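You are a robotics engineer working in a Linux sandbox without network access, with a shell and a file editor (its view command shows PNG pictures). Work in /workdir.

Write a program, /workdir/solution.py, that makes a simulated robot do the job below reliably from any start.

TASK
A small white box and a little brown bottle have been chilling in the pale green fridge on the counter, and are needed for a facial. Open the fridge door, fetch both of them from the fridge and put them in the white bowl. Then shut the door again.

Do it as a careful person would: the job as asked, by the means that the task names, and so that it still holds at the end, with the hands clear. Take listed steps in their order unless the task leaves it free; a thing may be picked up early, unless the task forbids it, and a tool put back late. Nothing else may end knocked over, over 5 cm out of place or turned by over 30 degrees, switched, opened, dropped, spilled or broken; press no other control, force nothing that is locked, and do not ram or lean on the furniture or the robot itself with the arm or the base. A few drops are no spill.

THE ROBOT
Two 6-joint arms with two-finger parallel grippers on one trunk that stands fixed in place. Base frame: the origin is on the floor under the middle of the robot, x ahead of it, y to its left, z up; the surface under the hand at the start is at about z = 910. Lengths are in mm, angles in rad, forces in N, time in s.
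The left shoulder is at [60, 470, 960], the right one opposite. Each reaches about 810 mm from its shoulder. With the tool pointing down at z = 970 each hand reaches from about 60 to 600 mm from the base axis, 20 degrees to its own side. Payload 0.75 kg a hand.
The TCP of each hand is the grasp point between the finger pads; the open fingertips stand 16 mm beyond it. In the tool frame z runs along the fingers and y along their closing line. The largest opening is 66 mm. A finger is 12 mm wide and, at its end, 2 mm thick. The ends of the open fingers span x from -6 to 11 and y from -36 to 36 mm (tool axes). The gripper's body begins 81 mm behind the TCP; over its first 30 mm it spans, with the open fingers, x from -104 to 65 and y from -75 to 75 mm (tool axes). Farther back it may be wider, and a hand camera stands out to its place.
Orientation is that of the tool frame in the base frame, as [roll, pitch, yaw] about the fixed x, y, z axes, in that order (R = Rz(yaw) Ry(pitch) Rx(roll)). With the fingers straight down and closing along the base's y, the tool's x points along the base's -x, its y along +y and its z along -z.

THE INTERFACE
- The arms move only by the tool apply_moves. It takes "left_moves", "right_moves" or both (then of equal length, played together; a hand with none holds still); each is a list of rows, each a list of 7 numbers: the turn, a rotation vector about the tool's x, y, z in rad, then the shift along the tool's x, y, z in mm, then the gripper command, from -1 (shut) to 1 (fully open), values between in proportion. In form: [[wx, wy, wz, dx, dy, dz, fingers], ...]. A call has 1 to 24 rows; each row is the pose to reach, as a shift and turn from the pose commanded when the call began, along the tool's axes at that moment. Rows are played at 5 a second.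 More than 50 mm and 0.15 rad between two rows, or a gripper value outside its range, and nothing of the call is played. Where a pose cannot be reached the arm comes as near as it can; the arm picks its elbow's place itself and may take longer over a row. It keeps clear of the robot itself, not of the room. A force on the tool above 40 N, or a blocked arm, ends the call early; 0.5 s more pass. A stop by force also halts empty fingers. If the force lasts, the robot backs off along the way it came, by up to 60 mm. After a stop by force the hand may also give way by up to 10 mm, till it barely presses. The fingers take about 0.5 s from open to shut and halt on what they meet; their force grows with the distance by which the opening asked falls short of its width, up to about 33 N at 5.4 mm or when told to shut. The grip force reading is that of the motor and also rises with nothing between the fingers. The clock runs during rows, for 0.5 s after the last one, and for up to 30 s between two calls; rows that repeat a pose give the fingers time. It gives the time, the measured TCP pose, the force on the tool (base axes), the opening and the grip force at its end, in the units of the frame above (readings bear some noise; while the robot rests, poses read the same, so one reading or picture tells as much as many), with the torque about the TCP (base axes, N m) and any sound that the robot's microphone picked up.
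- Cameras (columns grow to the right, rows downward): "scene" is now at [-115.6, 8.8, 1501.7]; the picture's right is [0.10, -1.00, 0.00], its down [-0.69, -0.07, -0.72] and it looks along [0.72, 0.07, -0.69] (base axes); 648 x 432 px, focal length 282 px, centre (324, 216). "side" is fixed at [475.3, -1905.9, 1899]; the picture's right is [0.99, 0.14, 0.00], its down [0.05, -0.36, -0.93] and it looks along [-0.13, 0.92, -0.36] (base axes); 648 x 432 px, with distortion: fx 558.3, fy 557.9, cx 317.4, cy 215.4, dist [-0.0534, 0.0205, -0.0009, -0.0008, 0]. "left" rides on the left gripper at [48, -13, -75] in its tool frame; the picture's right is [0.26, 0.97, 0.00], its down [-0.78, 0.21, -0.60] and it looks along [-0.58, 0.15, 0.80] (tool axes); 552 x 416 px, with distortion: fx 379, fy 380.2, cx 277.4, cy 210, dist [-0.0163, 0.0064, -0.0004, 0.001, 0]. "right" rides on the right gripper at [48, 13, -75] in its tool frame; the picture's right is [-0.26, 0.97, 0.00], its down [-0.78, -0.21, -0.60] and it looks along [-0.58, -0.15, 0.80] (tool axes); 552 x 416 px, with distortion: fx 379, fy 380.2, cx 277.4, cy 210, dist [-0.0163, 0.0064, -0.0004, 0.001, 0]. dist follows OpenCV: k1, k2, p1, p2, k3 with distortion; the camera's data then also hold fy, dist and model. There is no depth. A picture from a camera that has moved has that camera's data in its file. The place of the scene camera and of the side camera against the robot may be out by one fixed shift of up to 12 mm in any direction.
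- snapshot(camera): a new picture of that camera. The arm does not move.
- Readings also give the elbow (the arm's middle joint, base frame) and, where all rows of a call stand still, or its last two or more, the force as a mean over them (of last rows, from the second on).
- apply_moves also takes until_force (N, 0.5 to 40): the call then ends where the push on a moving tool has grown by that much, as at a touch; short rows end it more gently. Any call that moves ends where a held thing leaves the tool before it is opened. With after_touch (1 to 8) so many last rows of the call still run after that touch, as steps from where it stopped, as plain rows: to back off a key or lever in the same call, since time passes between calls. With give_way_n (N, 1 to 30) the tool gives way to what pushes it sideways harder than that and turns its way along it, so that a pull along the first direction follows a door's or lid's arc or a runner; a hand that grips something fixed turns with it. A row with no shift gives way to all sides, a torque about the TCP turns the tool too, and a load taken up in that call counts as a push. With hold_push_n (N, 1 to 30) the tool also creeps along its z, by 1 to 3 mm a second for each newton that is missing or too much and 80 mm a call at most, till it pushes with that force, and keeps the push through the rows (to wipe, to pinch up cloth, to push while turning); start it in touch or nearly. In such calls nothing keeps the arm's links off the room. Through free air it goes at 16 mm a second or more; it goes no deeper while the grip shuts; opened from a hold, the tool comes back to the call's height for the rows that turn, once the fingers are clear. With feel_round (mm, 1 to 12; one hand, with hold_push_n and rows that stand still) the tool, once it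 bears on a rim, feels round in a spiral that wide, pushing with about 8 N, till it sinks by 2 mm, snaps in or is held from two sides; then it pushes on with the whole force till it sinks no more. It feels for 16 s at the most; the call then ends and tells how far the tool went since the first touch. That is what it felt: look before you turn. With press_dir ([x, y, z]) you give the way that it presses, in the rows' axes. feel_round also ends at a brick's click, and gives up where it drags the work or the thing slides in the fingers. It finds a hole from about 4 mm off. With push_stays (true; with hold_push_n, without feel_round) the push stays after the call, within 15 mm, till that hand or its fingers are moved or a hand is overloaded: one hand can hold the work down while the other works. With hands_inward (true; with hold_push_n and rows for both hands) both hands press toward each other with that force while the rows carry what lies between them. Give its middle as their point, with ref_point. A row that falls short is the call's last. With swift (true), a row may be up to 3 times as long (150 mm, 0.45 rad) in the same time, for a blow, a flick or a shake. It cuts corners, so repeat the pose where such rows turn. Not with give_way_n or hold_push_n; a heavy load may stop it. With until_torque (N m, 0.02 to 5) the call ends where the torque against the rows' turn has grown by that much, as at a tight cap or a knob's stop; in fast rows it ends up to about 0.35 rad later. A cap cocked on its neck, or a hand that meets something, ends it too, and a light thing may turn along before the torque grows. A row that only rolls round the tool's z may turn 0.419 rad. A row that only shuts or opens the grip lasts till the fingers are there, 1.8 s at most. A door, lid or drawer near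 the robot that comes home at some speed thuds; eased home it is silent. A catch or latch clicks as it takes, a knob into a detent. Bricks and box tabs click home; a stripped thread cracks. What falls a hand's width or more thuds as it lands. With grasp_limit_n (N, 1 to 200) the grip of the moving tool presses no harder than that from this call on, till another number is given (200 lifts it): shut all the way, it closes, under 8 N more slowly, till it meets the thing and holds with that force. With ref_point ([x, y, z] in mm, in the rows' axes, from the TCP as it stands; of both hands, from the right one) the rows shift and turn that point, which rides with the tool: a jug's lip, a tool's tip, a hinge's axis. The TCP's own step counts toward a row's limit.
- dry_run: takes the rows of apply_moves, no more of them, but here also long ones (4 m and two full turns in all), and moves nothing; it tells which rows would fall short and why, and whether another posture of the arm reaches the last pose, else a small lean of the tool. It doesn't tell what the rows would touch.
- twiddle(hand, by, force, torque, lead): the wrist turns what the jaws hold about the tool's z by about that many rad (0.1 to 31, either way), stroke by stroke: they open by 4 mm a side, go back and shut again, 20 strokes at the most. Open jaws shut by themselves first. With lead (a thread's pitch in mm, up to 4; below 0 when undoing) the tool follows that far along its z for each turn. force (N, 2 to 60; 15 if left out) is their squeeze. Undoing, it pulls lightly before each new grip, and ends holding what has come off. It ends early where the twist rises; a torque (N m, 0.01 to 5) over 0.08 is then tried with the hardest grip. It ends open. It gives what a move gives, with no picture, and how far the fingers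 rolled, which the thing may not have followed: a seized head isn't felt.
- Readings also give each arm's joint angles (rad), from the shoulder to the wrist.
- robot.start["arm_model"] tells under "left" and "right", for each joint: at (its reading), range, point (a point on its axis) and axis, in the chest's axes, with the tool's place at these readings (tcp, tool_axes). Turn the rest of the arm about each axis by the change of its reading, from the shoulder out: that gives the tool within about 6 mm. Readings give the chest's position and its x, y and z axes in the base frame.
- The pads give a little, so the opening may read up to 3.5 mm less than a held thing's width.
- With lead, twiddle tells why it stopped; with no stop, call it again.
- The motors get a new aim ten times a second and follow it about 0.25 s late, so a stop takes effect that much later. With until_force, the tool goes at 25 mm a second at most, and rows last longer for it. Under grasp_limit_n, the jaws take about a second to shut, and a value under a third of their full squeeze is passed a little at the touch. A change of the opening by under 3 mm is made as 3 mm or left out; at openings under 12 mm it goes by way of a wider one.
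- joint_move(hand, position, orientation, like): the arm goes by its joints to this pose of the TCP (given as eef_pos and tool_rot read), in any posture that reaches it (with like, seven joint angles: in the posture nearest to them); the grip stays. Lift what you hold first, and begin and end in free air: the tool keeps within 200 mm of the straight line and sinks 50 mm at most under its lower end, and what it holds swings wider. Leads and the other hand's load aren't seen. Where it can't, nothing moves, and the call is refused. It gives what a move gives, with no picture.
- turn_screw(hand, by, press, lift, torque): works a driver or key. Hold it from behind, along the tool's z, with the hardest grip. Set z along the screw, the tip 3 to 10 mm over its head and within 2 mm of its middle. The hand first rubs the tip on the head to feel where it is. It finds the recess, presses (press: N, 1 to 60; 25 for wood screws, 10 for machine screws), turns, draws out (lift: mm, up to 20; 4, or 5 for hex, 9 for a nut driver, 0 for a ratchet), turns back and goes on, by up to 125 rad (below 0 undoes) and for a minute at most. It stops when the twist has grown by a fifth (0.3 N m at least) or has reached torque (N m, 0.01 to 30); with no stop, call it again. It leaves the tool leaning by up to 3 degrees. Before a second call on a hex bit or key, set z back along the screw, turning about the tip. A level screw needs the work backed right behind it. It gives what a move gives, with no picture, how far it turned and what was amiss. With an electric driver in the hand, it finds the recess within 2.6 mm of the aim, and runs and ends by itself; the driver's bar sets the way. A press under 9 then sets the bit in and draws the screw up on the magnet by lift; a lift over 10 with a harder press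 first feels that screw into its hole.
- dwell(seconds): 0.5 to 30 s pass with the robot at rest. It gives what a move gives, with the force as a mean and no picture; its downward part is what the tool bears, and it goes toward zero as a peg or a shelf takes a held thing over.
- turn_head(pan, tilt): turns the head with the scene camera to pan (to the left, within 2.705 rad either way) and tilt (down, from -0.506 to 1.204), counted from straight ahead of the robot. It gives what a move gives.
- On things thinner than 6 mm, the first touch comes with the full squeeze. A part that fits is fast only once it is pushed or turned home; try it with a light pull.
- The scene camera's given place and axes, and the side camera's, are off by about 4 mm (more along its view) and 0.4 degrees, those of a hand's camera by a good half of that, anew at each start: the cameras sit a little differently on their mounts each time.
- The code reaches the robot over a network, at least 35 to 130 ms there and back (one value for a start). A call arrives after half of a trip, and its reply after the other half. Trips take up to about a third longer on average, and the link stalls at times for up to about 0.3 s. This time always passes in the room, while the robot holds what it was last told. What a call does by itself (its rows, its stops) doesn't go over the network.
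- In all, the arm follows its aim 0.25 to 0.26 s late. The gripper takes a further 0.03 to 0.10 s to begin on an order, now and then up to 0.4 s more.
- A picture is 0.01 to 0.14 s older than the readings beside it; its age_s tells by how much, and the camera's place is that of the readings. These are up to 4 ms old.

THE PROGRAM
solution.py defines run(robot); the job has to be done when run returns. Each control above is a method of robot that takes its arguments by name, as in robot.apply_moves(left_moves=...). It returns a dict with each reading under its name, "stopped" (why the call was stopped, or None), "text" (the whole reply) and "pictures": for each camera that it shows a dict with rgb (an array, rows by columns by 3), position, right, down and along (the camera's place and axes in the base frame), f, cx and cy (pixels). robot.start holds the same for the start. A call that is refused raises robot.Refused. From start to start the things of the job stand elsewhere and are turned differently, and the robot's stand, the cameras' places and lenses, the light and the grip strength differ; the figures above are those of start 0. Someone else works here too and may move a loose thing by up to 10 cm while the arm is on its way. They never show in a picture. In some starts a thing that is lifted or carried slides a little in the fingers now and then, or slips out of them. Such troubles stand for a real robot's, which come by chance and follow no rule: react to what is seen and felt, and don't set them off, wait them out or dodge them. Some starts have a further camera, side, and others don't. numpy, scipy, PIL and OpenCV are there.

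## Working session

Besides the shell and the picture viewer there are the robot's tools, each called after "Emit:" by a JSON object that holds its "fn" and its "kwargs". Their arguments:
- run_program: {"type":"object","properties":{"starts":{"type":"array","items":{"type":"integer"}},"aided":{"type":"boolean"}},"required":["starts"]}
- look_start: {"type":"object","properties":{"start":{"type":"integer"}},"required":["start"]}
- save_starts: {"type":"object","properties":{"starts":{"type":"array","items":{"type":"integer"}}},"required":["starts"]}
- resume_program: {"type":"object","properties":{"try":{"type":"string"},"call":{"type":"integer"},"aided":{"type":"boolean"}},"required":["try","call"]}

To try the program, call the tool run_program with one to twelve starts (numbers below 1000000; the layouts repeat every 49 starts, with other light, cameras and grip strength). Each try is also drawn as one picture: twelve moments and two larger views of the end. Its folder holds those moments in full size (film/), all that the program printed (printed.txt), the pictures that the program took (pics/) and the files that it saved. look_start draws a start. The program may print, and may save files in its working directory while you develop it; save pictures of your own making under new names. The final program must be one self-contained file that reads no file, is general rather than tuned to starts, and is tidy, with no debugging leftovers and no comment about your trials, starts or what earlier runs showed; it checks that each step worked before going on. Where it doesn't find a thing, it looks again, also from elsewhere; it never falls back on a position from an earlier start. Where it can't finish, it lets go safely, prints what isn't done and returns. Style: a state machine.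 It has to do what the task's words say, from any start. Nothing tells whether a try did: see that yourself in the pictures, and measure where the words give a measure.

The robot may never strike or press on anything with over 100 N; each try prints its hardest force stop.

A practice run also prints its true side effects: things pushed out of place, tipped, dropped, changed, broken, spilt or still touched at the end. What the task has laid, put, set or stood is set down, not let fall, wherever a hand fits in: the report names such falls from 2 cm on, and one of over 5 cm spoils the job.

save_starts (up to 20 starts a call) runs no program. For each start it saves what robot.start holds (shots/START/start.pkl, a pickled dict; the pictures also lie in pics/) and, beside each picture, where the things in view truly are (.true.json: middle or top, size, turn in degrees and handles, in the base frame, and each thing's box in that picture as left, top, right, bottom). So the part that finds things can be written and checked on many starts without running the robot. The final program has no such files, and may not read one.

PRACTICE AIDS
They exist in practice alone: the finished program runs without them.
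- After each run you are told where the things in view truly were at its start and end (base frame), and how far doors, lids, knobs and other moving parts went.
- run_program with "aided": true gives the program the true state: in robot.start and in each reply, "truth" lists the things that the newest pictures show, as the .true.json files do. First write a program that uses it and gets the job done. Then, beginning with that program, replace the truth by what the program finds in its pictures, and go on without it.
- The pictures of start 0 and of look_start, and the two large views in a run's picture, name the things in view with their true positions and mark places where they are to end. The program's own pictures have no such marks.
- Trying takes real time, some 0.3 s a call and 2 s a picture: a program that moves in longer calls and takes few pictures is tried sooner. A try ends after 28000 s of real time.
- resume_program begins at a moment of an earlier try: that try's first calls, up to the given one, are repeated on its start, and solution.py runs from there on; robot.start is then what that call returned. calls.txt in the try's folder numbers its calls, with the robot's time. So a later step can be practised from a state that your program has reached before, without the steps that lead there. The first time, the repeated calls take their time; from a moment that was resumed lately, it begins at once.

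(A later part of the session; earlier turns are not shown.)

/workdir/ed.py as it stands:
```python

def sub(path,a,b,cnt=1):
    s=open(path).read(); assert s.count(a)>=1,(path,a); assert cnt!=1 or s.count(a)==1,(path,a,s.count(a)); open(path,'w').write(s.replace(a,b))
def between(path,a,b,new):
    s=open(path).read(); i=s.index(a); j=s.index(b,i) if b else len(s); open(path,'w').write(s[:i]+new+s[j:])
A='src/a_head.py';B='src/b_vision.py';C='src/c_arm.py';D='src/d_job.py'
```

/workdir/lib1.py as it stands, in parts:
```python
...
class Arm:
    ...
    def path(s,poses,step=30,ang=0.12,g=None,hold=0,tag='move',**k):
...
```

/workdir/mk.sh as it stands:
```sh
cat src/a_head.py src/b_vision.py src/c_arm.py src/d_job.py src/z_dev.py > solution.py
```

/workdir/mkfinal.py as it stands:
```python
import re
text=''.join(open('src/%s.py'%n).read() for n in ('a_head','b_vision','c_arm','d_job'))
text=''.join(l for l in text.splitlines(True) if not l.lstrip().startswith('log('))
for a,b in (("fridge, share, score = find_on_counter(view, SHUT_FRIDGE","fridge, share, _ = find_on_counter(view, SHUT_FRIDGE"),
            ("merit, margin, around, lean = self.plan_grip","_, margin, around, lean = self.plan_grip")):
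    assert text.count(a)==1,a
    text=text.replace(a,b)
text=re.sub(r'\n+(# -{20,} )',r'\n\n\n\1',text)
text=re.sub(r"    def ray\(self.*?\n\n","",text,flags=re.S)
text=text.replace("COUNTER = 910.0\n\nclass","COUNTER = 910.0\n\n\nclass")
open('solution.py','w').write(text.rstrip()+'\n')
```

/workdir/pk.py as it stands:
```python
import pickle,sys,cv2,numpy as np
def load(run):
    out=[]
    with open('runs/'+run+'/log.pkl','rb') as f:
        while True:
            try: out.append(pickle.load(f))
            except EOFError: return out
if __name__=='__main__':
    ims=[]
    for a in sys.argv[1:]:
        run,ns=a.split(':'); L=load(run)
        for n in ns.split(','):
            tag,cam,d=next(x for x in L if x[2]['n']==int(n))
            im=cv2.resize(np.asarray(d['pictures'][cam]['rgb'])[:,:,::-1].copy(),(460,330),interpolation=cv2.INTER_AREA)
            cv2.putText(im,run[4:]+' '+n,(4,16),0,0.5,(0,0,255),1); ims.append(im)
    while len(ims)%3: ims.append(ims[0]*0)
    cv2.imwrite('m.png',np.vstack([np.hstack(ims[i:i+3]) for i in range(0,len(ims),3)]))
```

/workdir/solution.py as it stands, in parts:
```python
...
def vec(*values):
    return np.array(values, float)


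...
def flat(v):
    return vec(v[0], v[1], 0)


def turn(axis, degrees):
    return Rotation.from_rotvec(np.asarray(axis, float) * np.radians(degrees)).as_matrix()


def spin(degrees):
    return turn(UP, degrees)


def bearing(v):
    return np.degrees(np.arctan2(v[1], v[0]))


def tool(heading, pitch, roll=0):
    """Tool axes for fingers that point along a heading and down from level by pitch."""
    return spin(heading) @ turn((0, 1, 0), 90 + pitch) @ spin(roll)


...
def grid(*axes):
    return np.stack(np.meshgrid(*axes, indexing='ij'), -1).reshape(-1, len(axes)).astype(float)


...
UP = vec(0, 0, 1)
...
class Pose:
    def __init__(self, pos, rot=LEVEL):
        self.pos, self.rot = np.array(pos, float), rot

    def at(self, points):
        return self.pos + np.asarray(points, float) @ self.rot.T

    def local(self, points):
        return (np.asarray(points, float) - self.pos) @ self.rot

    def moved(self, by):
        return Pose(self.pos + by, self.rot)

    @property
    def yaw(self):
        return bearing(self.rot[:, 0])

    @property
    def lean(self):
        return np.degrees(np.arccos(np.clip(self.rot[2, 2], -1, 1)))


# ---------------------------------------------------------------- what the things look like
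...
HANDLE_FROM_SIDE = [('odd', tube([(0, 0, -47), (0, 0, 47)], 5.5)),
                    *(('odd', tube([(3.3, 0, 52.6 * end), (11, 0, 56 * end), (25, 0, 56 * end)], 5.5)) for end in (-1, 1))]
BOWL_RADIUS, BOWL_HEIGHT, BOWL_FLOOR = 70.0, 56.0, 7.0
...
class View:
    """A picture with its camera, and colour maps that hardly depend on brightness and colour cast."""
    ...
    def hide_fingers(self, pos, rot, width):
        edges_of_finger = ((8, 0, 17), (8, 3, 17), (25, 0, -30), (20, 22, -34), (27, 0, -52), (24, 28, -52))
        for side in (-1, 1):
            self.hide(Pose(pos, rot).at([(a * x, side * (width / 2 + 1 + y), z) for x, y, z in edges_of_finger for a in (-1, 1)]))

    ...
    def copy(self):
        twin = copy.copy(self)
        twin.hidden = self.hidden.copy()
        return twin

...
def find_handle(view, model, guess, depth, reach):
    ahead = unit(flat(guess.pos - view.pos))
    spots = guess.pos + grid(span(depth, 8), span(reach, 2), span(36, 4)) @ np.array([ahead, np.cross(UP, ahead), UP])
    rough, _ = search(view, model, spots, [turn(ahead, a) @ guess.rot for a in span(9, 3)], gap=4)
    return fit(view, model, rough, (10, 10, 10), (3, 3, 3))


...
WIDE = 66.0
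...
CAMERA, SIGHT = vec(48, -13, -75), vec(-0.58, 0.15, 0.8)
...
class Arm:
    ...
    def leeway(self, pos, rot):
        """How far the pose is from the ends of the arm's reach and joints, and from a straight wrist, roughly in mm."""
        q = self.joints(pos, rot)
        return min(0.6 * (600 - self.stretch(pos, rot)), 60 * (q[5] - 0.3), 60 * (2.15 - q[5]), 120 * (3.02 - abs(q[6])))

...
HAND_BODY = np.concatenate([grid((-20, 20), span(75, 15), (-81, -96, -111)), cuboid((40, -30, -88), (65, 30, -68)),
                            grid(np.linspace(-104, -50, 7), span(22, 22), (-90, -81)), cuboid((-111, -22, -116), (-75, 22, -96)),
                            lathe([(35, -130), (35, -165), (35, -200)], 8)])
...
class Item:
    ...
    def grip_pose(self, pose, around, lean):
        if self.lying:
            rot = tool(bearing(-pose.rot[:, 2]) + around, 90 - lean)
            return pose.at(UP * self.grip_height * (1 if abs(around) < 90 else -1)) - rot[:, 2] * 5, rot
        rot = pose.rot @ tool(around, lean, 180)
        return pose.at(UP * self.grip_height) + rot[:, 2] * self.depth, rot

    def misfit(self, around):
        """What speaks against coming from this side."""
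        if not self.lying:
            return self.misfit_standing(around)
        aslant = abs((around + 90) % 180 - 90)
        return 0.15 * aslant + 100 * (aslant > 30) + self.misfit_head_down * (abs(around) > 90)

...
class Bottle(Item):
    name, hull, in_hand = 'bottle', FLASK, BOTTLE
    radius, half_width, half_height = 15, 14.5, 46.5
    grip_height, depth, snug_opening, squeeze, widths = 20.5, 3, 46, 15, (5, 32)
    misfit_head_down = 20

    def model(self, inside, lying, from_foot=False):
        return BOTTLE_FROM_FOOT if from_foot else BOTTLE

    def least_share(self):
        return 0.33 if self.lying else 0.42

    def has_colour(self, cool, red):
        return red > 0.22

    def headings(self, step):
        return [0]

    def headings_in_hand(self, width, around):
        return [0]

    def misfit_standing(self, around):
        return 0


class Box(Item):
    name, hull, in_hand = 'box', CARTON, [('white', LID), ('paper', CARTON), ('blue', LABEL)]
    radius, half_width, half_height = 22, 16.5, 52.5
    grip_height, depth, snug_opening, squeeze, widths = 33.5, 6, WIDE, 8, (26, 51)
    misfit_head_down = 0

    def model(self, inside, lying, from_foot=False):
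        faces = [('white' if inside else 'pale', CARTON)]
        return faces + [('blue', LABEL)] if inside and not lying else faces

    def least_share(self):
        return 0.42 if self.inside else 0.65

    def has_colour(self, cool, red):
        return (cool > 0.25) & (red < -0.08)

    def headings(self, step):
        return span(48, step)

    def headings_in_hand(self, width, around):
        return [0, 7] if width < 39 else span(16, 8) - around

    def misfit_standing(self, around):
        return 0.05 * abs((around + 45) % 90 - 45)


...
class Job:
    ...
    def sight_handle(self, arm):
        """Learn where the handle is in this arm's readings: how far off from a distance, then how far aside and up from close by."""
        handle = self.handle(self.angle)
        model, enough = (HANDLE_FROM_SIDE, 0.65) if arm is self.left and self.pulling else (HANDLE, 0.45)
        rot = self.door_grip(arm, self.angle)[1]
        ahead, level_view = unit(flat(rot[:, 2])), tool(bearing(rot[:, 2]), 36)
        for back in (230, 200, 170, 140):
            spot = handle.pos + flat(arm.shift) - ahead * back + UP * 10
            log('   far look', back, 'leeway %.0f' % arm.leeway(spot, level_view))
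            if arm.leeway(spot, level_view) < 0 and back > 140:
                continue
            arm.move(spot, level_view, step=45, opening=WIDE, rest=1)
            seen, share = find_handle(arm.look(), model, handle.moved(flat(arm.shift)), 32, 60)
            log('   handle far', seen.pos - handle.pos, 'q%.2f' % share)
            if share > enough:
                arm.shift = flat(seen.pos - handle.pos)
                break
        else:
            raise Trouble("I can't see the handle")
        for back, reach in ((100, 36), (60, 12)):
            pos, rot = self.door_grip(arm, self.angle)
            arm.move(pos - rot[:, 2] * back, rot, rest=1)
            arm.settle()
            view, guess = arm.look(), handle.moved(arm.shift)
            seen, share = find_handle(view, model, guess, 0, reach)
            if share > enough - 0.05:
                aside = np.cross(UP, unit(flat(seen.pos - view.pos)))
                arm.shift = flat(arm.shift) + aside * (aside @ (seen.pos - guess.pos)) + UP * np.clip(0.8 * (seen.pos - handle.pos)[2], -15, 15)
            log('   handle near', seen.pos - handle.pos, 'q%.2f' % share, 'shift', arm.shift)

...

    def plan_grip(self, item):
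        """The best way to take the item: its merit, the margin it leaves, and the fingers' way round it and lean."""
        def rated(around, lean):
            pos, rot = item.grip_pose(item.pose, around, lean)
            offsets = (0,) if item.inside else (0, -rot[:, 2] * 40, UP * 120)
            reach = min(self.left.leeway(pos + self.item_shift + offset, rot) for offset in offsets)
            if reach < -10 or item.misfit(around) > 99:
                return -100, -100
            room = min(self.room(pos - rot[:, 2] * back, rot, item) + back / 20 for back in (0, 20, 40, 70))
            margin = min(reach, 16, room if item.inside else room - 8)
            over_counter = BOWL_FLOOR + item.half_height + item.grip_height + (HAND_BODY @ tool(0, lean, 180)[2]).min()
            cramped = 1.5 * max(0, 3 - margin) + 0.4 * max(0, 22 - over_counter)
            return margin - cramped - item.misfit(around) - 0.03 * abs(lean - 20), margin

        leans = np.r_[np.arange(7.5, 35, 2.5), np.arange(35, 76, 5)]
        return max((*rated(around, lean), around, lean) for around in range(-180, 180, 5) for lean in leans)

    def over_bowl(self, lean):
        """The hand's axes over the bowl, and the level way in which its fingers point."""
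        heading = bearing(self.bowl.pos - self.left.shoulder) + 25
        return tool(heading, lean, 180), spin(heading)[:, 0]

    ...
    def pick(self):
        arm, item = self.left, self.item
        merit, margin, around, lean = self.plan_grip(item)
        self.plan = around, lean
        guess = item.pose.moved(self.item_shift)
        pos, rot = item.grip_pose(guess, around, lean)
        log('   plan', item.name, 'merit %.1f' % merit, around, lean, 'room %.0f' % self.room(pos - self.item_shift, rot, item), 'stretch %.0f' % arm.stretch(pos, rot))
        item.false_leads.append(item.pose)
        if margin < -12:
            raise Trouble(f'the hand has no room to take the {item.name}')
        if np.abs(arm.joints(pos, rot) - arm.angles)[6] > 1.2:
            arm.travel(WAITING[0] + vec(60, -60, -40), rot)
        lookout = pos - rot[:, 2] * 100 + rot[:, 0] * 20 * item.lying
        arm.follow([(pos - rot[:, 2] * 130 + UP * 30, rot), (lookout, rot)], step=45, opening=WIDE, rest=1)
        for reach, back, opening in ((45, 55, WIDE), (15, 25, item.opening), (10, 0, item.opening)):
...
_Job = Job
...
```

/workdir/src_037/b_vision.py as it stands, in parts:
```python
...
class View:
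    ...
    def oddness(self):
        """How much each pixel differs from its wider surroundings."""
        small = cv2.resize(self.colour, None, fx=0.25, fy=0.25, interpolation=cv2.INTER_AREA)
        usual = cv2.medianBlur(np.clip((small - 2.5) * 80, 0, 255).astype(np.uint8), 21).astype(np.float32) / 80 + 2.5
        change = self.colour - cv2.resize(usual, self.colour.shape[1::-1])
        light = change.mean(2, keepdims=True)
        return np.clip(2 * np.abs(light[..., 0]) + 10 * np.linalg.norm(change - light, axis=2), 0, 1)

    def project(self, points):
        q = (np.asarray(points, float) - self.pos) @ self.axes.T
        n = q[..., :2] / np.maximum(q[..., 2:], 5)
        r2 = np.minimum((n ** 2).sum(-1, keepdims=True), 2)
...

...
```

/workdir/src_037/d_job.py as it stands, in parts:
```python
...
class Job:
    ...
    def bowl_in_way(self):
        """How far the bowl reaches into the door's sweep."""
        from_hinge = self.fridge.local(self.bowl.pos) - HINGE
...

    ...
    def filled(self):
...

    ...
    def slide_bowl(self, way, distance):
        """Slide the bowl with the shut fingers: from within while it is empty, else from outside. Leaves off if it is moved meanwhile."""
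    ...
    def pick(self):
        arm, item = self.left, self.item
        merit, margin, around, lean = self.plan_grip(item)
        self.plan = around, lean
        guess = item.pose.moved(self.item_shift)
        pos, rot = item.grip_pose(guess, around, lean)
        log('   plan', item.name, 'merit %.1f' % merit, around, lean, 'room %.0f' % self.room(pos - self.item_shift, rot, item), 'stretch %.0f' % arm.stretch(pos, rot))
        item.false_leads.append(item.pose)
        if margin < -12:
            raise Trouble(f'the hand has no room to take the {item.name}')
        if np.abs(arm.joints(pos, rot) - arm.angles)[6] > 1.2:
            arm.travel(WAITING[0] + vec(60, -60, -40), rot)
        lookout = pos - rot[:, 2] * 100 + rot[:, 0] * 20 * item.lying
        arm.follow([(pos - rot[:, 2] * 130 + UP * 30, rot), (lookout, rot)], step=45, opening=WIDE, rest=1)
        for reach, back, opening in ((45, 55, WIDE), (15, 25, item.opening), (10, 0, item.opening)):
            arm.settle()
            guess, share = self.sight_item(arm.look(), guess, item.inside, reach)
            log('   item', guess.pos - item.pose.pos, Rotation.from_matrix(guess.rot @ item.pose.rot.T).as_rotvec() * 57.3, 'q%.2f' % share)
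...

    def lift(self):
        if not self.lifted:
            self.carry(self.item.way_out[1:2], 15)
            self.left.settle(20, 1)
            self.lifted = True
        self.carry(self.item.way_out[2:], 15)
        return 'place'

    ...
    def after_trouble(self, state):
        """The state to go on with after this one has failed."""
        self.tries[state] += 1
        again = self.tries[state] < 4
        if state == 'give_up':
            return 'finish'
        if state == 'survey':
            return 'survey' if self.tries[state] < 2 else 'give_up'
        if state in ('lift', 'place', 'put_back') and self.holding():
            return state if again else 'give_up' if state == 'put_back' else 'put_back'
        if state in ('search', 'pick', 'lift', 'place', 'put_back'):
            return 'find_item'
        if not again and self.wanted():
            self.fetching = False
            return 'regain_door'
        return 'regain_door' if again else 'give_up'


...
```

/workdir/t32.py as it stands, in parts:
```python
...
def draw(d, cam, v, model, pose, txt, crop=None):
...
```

```bash
cd /workdir && sh mk.sh && cat t32.py | head -30; grep -h "handle far" runs/03[0-5]*/log.txt | sed 's/.*q//' | sort | uniq -c | tr '\n' ' '; echo; grep -h "handle near" runs/03[2-5]*/log.txt | sed 's/.* q//; s/ .*//' | sort | uniq -c | tr '\n' ' '
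```

```text
import sys, glob, re, pickle, numpy as np, cv2
import solution as S
from solution import *
from pk import load
def true_handle(d):
    t = d['TR']['door']; a = t.get('now') or 0
    rot = spin(a); c = np.array(t['centre'], float)
    hinge = c - rot @ vec(13, 133, 160)
    return Pose(hinge + rot @ BAR, rot)
def mkview(cam, d):
    v = View(d['pictures'][cam]); p, r, w, q = d['arms'][cam]; v.hide_fingers(p, r, w); return v
def draw(d, cam, v, model, pose, txt, crop=None):
    im = np.asarray(d['pictures'][cam]['rgb'])[:, :, ::-1].copy()
    s = 2; im = cv2.resize(im, None, fx=s, fy=s, interpolation=cv2.INTER_CUBIC)
    pts, nrm, tg, st, seen = edges(v, model, pose, 2.5)
    uv = v.project(pose.at(pts)); ok = (st > 0.4) & (abs(((uv - tg) * nrm).sum(1)) < 1.5)
    for p, o in zip(uv, ok): cv2.circle(im, tuple(int(x) for x in (p + .5) * s), 1, (0, 160, 0) if o else (0, 0, 255), -1)
    if crop:
        c = ((v.project(pose.pos) + .5) * s).astype(int); x0 = int(np.clip(c[0] - crop[0] // 2, 0, im.shape[1] - crop[0])); y0 = int(np.clip(c[1] - crop[1] // 2, 0, im.shape[0] - crop[1]))
        im = im[y0:y0 + crop[1], x0:x0 + crop[0]].copy()
    cv2.putText(im, txt, (4, 16), 0, 0.5, (255, 0, 0), 1); return im
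if __name__ == '__main__':
    ims = []
    for a in sys.argv[1:]:
        run, ns = a.split(':'); L = load(run)
        for n in ns.split(','):
            tag, cam, d = next(x for x in L if x[2]['n'] == int(n))
            v = mkview(cam, d); h = true_handle(d)
            seen, q = find_handle(v, S.HANDLE_FROM_SIDE, h, 32, 60)
            print(run, n, seen.pos - h.pos, round(q, 2))
      1 0.70       1 0.71       2 0.73       3 0.74       1 0.75       3 0.76       2 0.77       4 0.78       6 0.79       7 0.80       8 0.81       3 0.82       9 0.83       2 0.84       3 0.85       4 0.86       5 0.87       3 0.88       1 0.89       1 0.90       5 0.91       1 0.92       5 0.93       7 0.94       8 0.95       6 0.96       3 0.97 
      1 0.52       2 0.53       2 0.55       1 0.56       3 0.59       2 0.60       4 0.61       1 0.62       1 0.63       3 0.64       3 0.65       2 0.66       1 0.67       4 0.68       3 0.69       4 0.70       9 0.71       8 0.72       4 0.73       4 0.74       6 0.75       7 0.76       4 0.77       7 0.78       5 0.79      13 0.80       7 0.81      13 0.82       8 0.83      11 0.84       3 0.85       6 0.86       3 0.87       1 0.88       2 0.90       1 0.93       1 0.94       2 0.96 
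```

```bash
cd /workdir && cat > t49.py <<'E'
import json,cv2,numpy as np,sys
from solution import *
import solution as S
from t32 import draw
def pic(run,n,cam='left'):
    p=json.load(open('runs/%s/pics/%03d_%s.json'%(run,n,cam)));p['rgb']=cv2.imread('runs/%s/pics/%03d_%s.png'%(run,n,cam))[:,:,::-1].copy();return p
def view(p):
    v=View(p);ax=v.axes
    T=np.array([[0.26,0.97,0],[-0.78,0.21,-0.6],[-0.58,0.15,0.8]]);u,_,vt=np.linalg.svd(T);rot=ax.T@(u@vt)
    v.hide_fingers(v.pos-rot@CAMERA,rot,66);return v
if __name__=='__main__':
    h=Pose(vec(513-13-28,1-133+242,1065))
    ims=[]
    for n in (14,16,18,20):
        p=pic('037_start216',n);v=view(p)
        seen,q=find_handle(v,HANDLE_FROM_SIDE,h,32,60)
        print(n,seen.pos-h.pos,round(q,2))
        ims.append(draw({'pictures':{'left':p}},'left',v,HANDLE_FROM_SIDE,seen,'%d %.2f'%(n,q),(300,480)))
    cv2.imwrite('m.png',np.hstack(ims))
E
python3 t49.py
```

```text
14 [15.4 -7.2  8.3] 0.47
16 [14.1 -7.2  9.6] 0.44
18 [ 6.6 -2.8 11.4] 0.44
20 [11.2 -6.  10.1] 0.35
```

View /workdir/m.png

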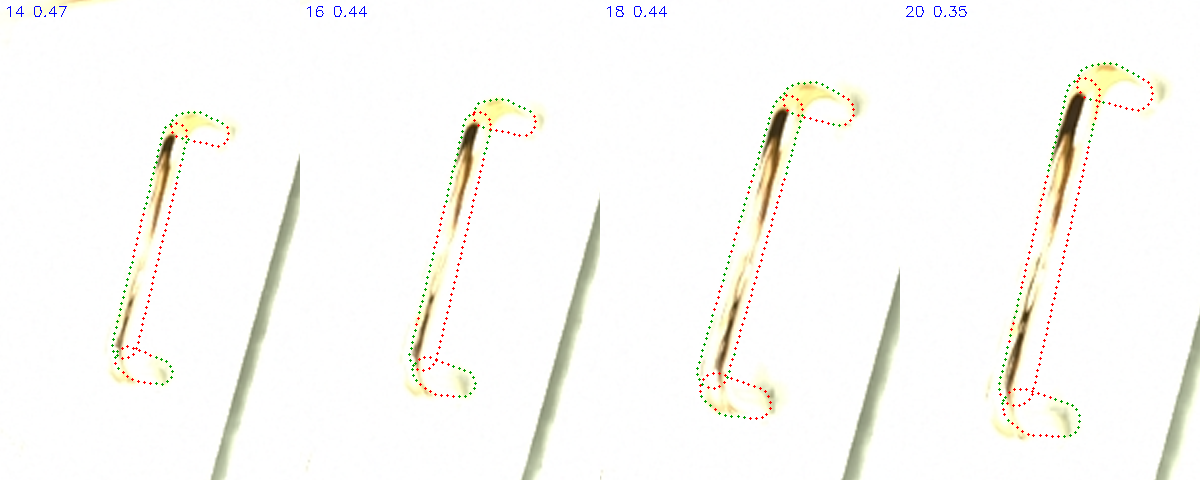

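```bash
cd /workdir && cat > /tmp/e.py <<'E'
import sys; sys.path.insert(0,'/workdir')
from ed import *
between(B,"    def oddness(self):","    def project(self, points):",'''    def oddness(self):
        """How much each pixel differs from its wider surroundings. Where these are glaring white, a faint difference counts for more."""
        small = cv2.resize(self.colour, None, fx=0.25, fy=0.25, interpolation=cv2.INTER_AREA)
        usual = cv2.medianBlur(np.clip((small - 2.5) * 80, 0, 255).astype(np.uint8), 21).astype(np.float32) / 80 + 2.5
        usual = cv2.resize(usual, self.colour.shape[1::-1])
        change = self.colour - usual
        light = change.mean(2, keepdims=True)
        gain = np.interp(np.exp(usual.min(2)) - 12, (240, 251), (1, GLARE)).astype(np.float32)
        return np.clip(gain * (2 * np.abs(light[..., 0]) + 10 * np.linalg.norm(change - light, axis=2)), 0, 1)

''')
E
python3 /tmp/e.py; grep -n "def oddness" -A14 src/b_vision.py | tail -6; sh mk.sh; cat > t50.py <<'E'
from t49 import *
h=Pose(vec(513-13-28,1-133+242,1065));ims=[]
for g in (1,2,4,8):
    S.GLARE=g;o=[]
    for n in (14,16,18,20):
        p=pic('037_start216',n);v=view(p)
        seen,q=find_handle(v,HANDLE_FROM_SIDE,h,32,60);o.append('%s %.2f'%(seen.pos-h.pos,q))
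        if g==4: ims.append(draw({'pictures':{'left':p}},'left',v,HANDLE_FROM_SIDE,seen,'%d %.2f'%(n,q),(300,480)))
    print(g,*o)
cv2.imwrite('m.png',np.hstack(ims))
E
python3 t50.py
```

```text
101-
102-    def project(self, points):
103-        q = (np.asarray(points, float) - self.pos) @ self.axes.T
104-        n = q[..., :2] / np.maximum(q[..., 2:], 5)
105-        r2 = np.minimum((n ** 2).sum(-1, keepdims=True), 2)
106-        return n * (1 + r2 * (self.dist[0] + r2 * self.dist[1])) * self.focal + self.centre - 0.5
1 [15.4 -7.2  8.3] 0.47 [14.1 -7.2  9.6] 0.44 [ 6.6 -2.8 11.4] 0.44 [11.2 -6.  10.1] 0.35
2 [ 8.  -1.5 10.1] 0.51 [ 7.2 -2.5 10.1] 0.49 [ 4.9 -1.  11.6] 0.59 [ 5.7 -3.3 11.6] 0.45
4 [ 3.6  4.  10.3] 0.53 [ 2.3  3.3 10.1] 0.53 [ 2.1  2.2 11.7] 0.59 [ 3.9 -1.4 11.8] 0.55
8 [0.3 8.2 9.2] 0.56 [-0.4  6.3 11. ] 0.56 [ 1.5  2.5 11.6] 0.60 [ 1.4  1.4 12.2] 0.56
```

```bash
cd /workdir && cat > /tmp/e.py <<'E'
import sys; sys.path.insert(0,'/workdir')
from ed import *
sub(B,"(1, GLARE)","(1, 5)")
sub(D,'''        """Learn where the handle is in this arm's readings: how far off from a distance, then how far aside and up from close by."""
        handle = self.handle(self.angle)
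''','''        """Learn where the handle is in this arm's readings: how far off from a distance, then how far aside and up from close by.

        A faint outline is believed once two looks agree on it.
        """
        handle, earlier = self.handle(self.angle), None
''')
sub(D,'''            if share > enough:
                arm.shift = flat(seen.pos - handle.pos)
                break
''','''            if share > enough or share > 0.33 and earlier and np.linalg.norm(seen.pos - earlier.pos) < 10:
                arm.shift, enough = flat(seen.pos - handle.pos), min(enough, share - 0.05)
                break
            earlier = seen
''')
E
python3 /tmp/e.py; sh mk.sh; cat > t51.py <<'E'
import pickle,numpy as np,sys,itertools
from solution import *
import solution as S
from multiprocessing import Pool
class R:
    start=pickle.load(open('shots/0/start.pkl','rb'))
def plan(j,item,openings,tilts,aslant=30):
    best=(-100,-100)
    for around in range(-180,180,10):
        if abs((around+90)%180-90)>aslant: continue
        for lean in np.arange(10,76,7.5):
            for tilt in tilts:
                pos,rot=item.grip_pose(item.pose,around,lean)
                c=pos+rot[:,2]*5;rot=turn(item.pose.rot[:,2],tilt)@rot;pos=c-rot[:,2]*(5+abs(tilt)/5)
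                reach=min(j.left.leeway(pos+j.item_shift+o,rot) for o in (0,-rot[:,2]*40,UP*120))
                if reach<max(-10,best[1]): continue
                for w in openings:
                    type(item).opening=w
                    room=min(j.room(pos-rot[:,2]*b,rot,item)+b/20 for b in (0,20,40,70))
                    m=min(reach,16,room-8)
                    best=max(best,(m,m,around,lean,tilt,w))
    return best
def one(a):
    (fx,fy),x,y,h=a
    j=S._Job(R());j.fridge=Pose(vec(fx,fy,910));j.bowl=Pose(vec(fx-260,fy+250,910));j.angle=95;j.item_shift=vec(-8,0,0)
    it=j.items[0];it.pose=Pose(vec(fx+x,fy+y,924.5),spin(h)@turn((0,1,0),90));it.inside=False
    if x+abs(np.cos(np.radians(h)))*46+14*abs(np.sin(np.radians(h)))>-142: return None
    return a,[plan(j,it,*v) for v in (((66,),(0,)),((44,),(0,)),((44,),(0,-15,15)),((40,),(0,-20,20),40))]
if __name__=='__main__':
    rng=np.random.default_rng(0)
    cases=[(((620,-50),(670,0),(720,50),(670,-100))[k%4],rng.uniform(-250,-155),rng.uniform(-30,110),rng.uniform(0,360)) for k in range(120)]
    out=[o for o in Pool(2).map(one,[((720,50),-184,4,74),((720,50),-184,4,254)]+cases) if o]
    print(out[0],out[1],sep='\n')
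    for f in ((620,-50),(670,0),(720,50),(670,-100)):
        M=np.array([[p[1] for p in o[1]] for o in out if o[0][0]==f])
        print(f,len(M),'>-12',(M>-12).mean(0).round(2).tolist(),'>-6',(M>-6).mean(0).round(2).tolist(),'>0',(M>0).mean(0).round(2).tolist())
E
timeout 570 python3 t51.py
```

```text
(((720, 50), -184, 4, 74), [(np.float64(-15.96916022432356), np.float64(-15.96916022432356), 30, np.float64(47.5), 0, 66), (np.float64(-15.96916022432356), np.float64(-15.96916022432356), 30, np.float64(47.5), 0, 44), (np.float64(0.48020961265886264), np.float64(0.48020961265886264), 30, np.float64(17.5), -15, 44), (np.float64(5.8464863061531105), np.float64(5.8464863061531105), 40, np.float64(25.0), -20, 40)])
(((720, 50), -184, 4, 254), [(np.float64(-15.96916022432353), np.float64(-15.96916022432353), -150, np.float64(47.5), 0, 66), (np.float64(-15.96916022432353), np.float64(-15.96916022432353), -150, np.float64(47.5), 0, 44), (np.float64(0.48020961265886264), np.float64(0.48020961265886264), -150, np.float64(17.5), 15, 44), (np.float64(5.8464863061531105), np.float64(5.8464863061531105), -140, np.float64(25.0), 20, 40)])
(620, -50) 21 >-12 [0.81, 0.81, 1.0, 1.0] >-6 [0.76, 0.81, 0.9, 1.0] >0 [0.67, 0.67, 0.81, 0.9]
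(670, 0) 25 >-12 [0.88, 0.92, 0.96, 1.0] >-6 [0.88, 0.88, 0.92, 0.96] >0 [0.8, 0.84, 0.92, 0.92]
(720, 50) 21 >-12 [0.86, 0.86, 0.95, 1.0] >-6 [0.76, 0.81, 0.95, 0.95] >0 [0.76, 0.76, 0.9, 0.95]
(670, -100) 21 >-12 [0.71, 0.71, 0.9, 1.0] >-6 [0.67, 0.67, 0.76, 0.86] >0 [0.48, 0.52, 0.62, 0.86]
```

```bash
cd /workdir && cat > /tmp/e.py <<'E'
import sys; sys.path.insert(0,'/workdir')
from ed import *
between(D,"    @property\n    def opening(self):","        rot = pose.rot @ tool(around, lean, 180)",'''    @property
    def opening(self):
        return WIDE if self.pose is None else min(WIDE, self.snug_opening + 6 * self.lying)

    def grip_pose(self, pose, around, lean, roll):
        if self.lying:
            rot = turn(pose.rot[:, 2], roll) @ tool(bearing(-pose.rot[:, 2]) + around, 90 - lean)
            return pose.at(UP * self.grip_height * (1 if abs(around) < 90 else -1)) - rot[:, 2] * (5 + abs(roll) / 5), rot
''')
sub(D,"    misfit_head_down = 20\n","    misfit_head_down, rolls = 20, (0, -15, 15)\n")
sub(D,"    misfit_head_down = 0\n","    misfit_head_down, rolls = 0, (0,)\n")
between(D,"    def plan_grip(self, item):","    def over_bowl(self, lean):",'''    def plan_grip(self, item):
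        """The best way to take the item: its merit, the margin it leaves, and the fingers' way round it, lean and roll about it."""
        def rated(around, lean, roll):
            pos, rot = item.grip_pose(item.pose, around, lean, roll)
            offsets = (0,) if item.inside else (0, -rot[:, 2] * 40, UP * 120)
            reach = min(self.left.leeway(pos + self.item_shift + offset, rot) for offset in offsets)
            if reach < -10:
                return -100, -100
            room = min(self.room(pos - rot[:, 2] * back, rot, item) + back / 20 for back in (0, 20, 40, 70))
            margin = min(reach, 16, room if item.inside else room - 8)
            over_counter = BOWL_FLOOR + item.half_height + item.grip_height + (HAND_BODY @ tool(0, lean, 180)[2]).min()
            cramped = 1.5 * max(0, 3 - margin) + 0.4 * max(0, 22 - over_counter)
            return margin - cramped - item.misfit(around) - 0.03 * abs(lean - 20) - 0.3 * abs(roll), margin

        sides = [around for around in range(-180, 180, 5) if item.misfit(around) < 99]
        leans = np.r_[np.arange(7.5, 35, 2.5), np.arange(35, 76, 5)]
        return max((*rated(*way), *way) for way in grid(sides, leans, item.rolls if item.lying else [0]))

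''')
sub(D,"merit, margin, around, lean = self.plan_grip(item)","merit, margin, around, lean, roll = self.plan_grip(item)")
sub(D,"item.grip_pose(guess, around, lean)","item.grip_pose(guess, around, lean, roll)",2)
sub(D,"'merit %.1f' % merit, around, lean,","'merit %.1f' % merit, around, lean, roll,")
E
python3 /tmp/e.py; sed -i 's/merit, margin, around, lean = self.plan_grip","_, margin, around, lean = self.plan_grip/merit, margin, around, lean, roll = self.plan_grip","_, margin, around, lean, roll = self.plan_grip/' mkfinal.py; sh mk.sh; python3 - <<'E'
import pickle,numpy as np,time
from solution import *
import solution as S
class R:
    start=pickle.load(open('shots/0/start.pkl','rb'))
for fr,p,bowl,heads in (((720,50),(536,54),(451,246),(74,254)),((620,-100),(405,42),(378,132),range(0,360,45))):
  for h in heads:
    j=S._Job(R());j.fridge=Pose(vec(*fr,910),spin(0));j.bowl=Pose(vec(*bowl,910));j.angle=95;j.item_shift=vec(-8,0,2)
    it=j.items[0];it.pose=Pose(vec(*p,924.5),spin(h)@turn((0,1,0),90));it.inside=False
    t=time.time();m=j.plan_grip(it)
    print(p,h,np.round(m,1),'%.1fs'%(time.time()-t))
E
```

```text
(536, 54) 74 [-24.8  -2.3  30.   22.5 -15. ] 0.7s
(536, 54) 254 [ -44.8   -2.3 -150.    22.5   15. ] 0.6s
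(405, 42) 0 [-73.6 -23.9  30.   30.  -15. ] 1.2s
(405, 42) 45 [ -35.3   -2.2 -180.    50.   -15. ] 1.3s
(405, 42) 90 [-61.1 -19.5  20.   30.   15. ] 1.2s
(405, 42) 135 [-65.9 -20.9 -30.   30.  -15. ] 1.2s
(405, 42) 180 [-54.6 -16.7  20.   50.  -15. ] 1.2s
(405, 42) 225 [-15.3  -2.2   0.   50.   15. ] 1.3s
(405, 42) 270 [-53.6  -8.9 -25.    7.5  15. ] 1.2s
(405, 42) 315 [-85.9 -20.9 150.   30.   15. ] 1.2s
```

```bash
cd /workdir && cat > /tmp/e.py <<'E'
import sys; sys.path.insert(0,'/workdir')
from ed import *
sub(D,"""        item.false_leads.append(item.pose)
        if margin < -12:
""","""        if margin < -6 and self.bowl_hems_in(item):
            return 'make_room'
        item.false_leads.append(item.pose)
        if margin < -12:
""")
sub(D,"""    def lift(self):
""","""    def make_room(self):
        \"\"\"Slide the bowl a little along the counter, away from an item that has fallen beside it.\"\"\"
        self.tries['make_room'] += 1
        self.slide_bowl(self.fridge.rot[:, 1], 40)
        return 'find_item'

    def lift(self):
""")
sub(D,"""    def over_bowl(self, lean):
""","""    def bowl_hems_in(self, item):
        \"\"\"Whether the item is close beside the bowl, on the fridge's side, and the bowl is empty and can yield.\"\"\"
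        apart = flat(self.bowl.pos - item.pose.pos)
        beside = not item.inside and 0.5 * np.linalg.norm(apart) < apart @ self.fridge.rot[:, 1] < 150
        return beside and not self.filled() and not self.tries['make_room'] and self.bowl_in_way() > -90

    def over_bowl(self, lean):
""")
sub(D,"if state in ('search', 'pick', 'lift', 'place', 'put_back'):","if state in ('search', 'pick', 'make_room', 'lift', 'place', 'put_back'):")
E
python3 /tmp/e.py; sh mk.sh; python3 -c "import solution"
```

```text
(no output)
```

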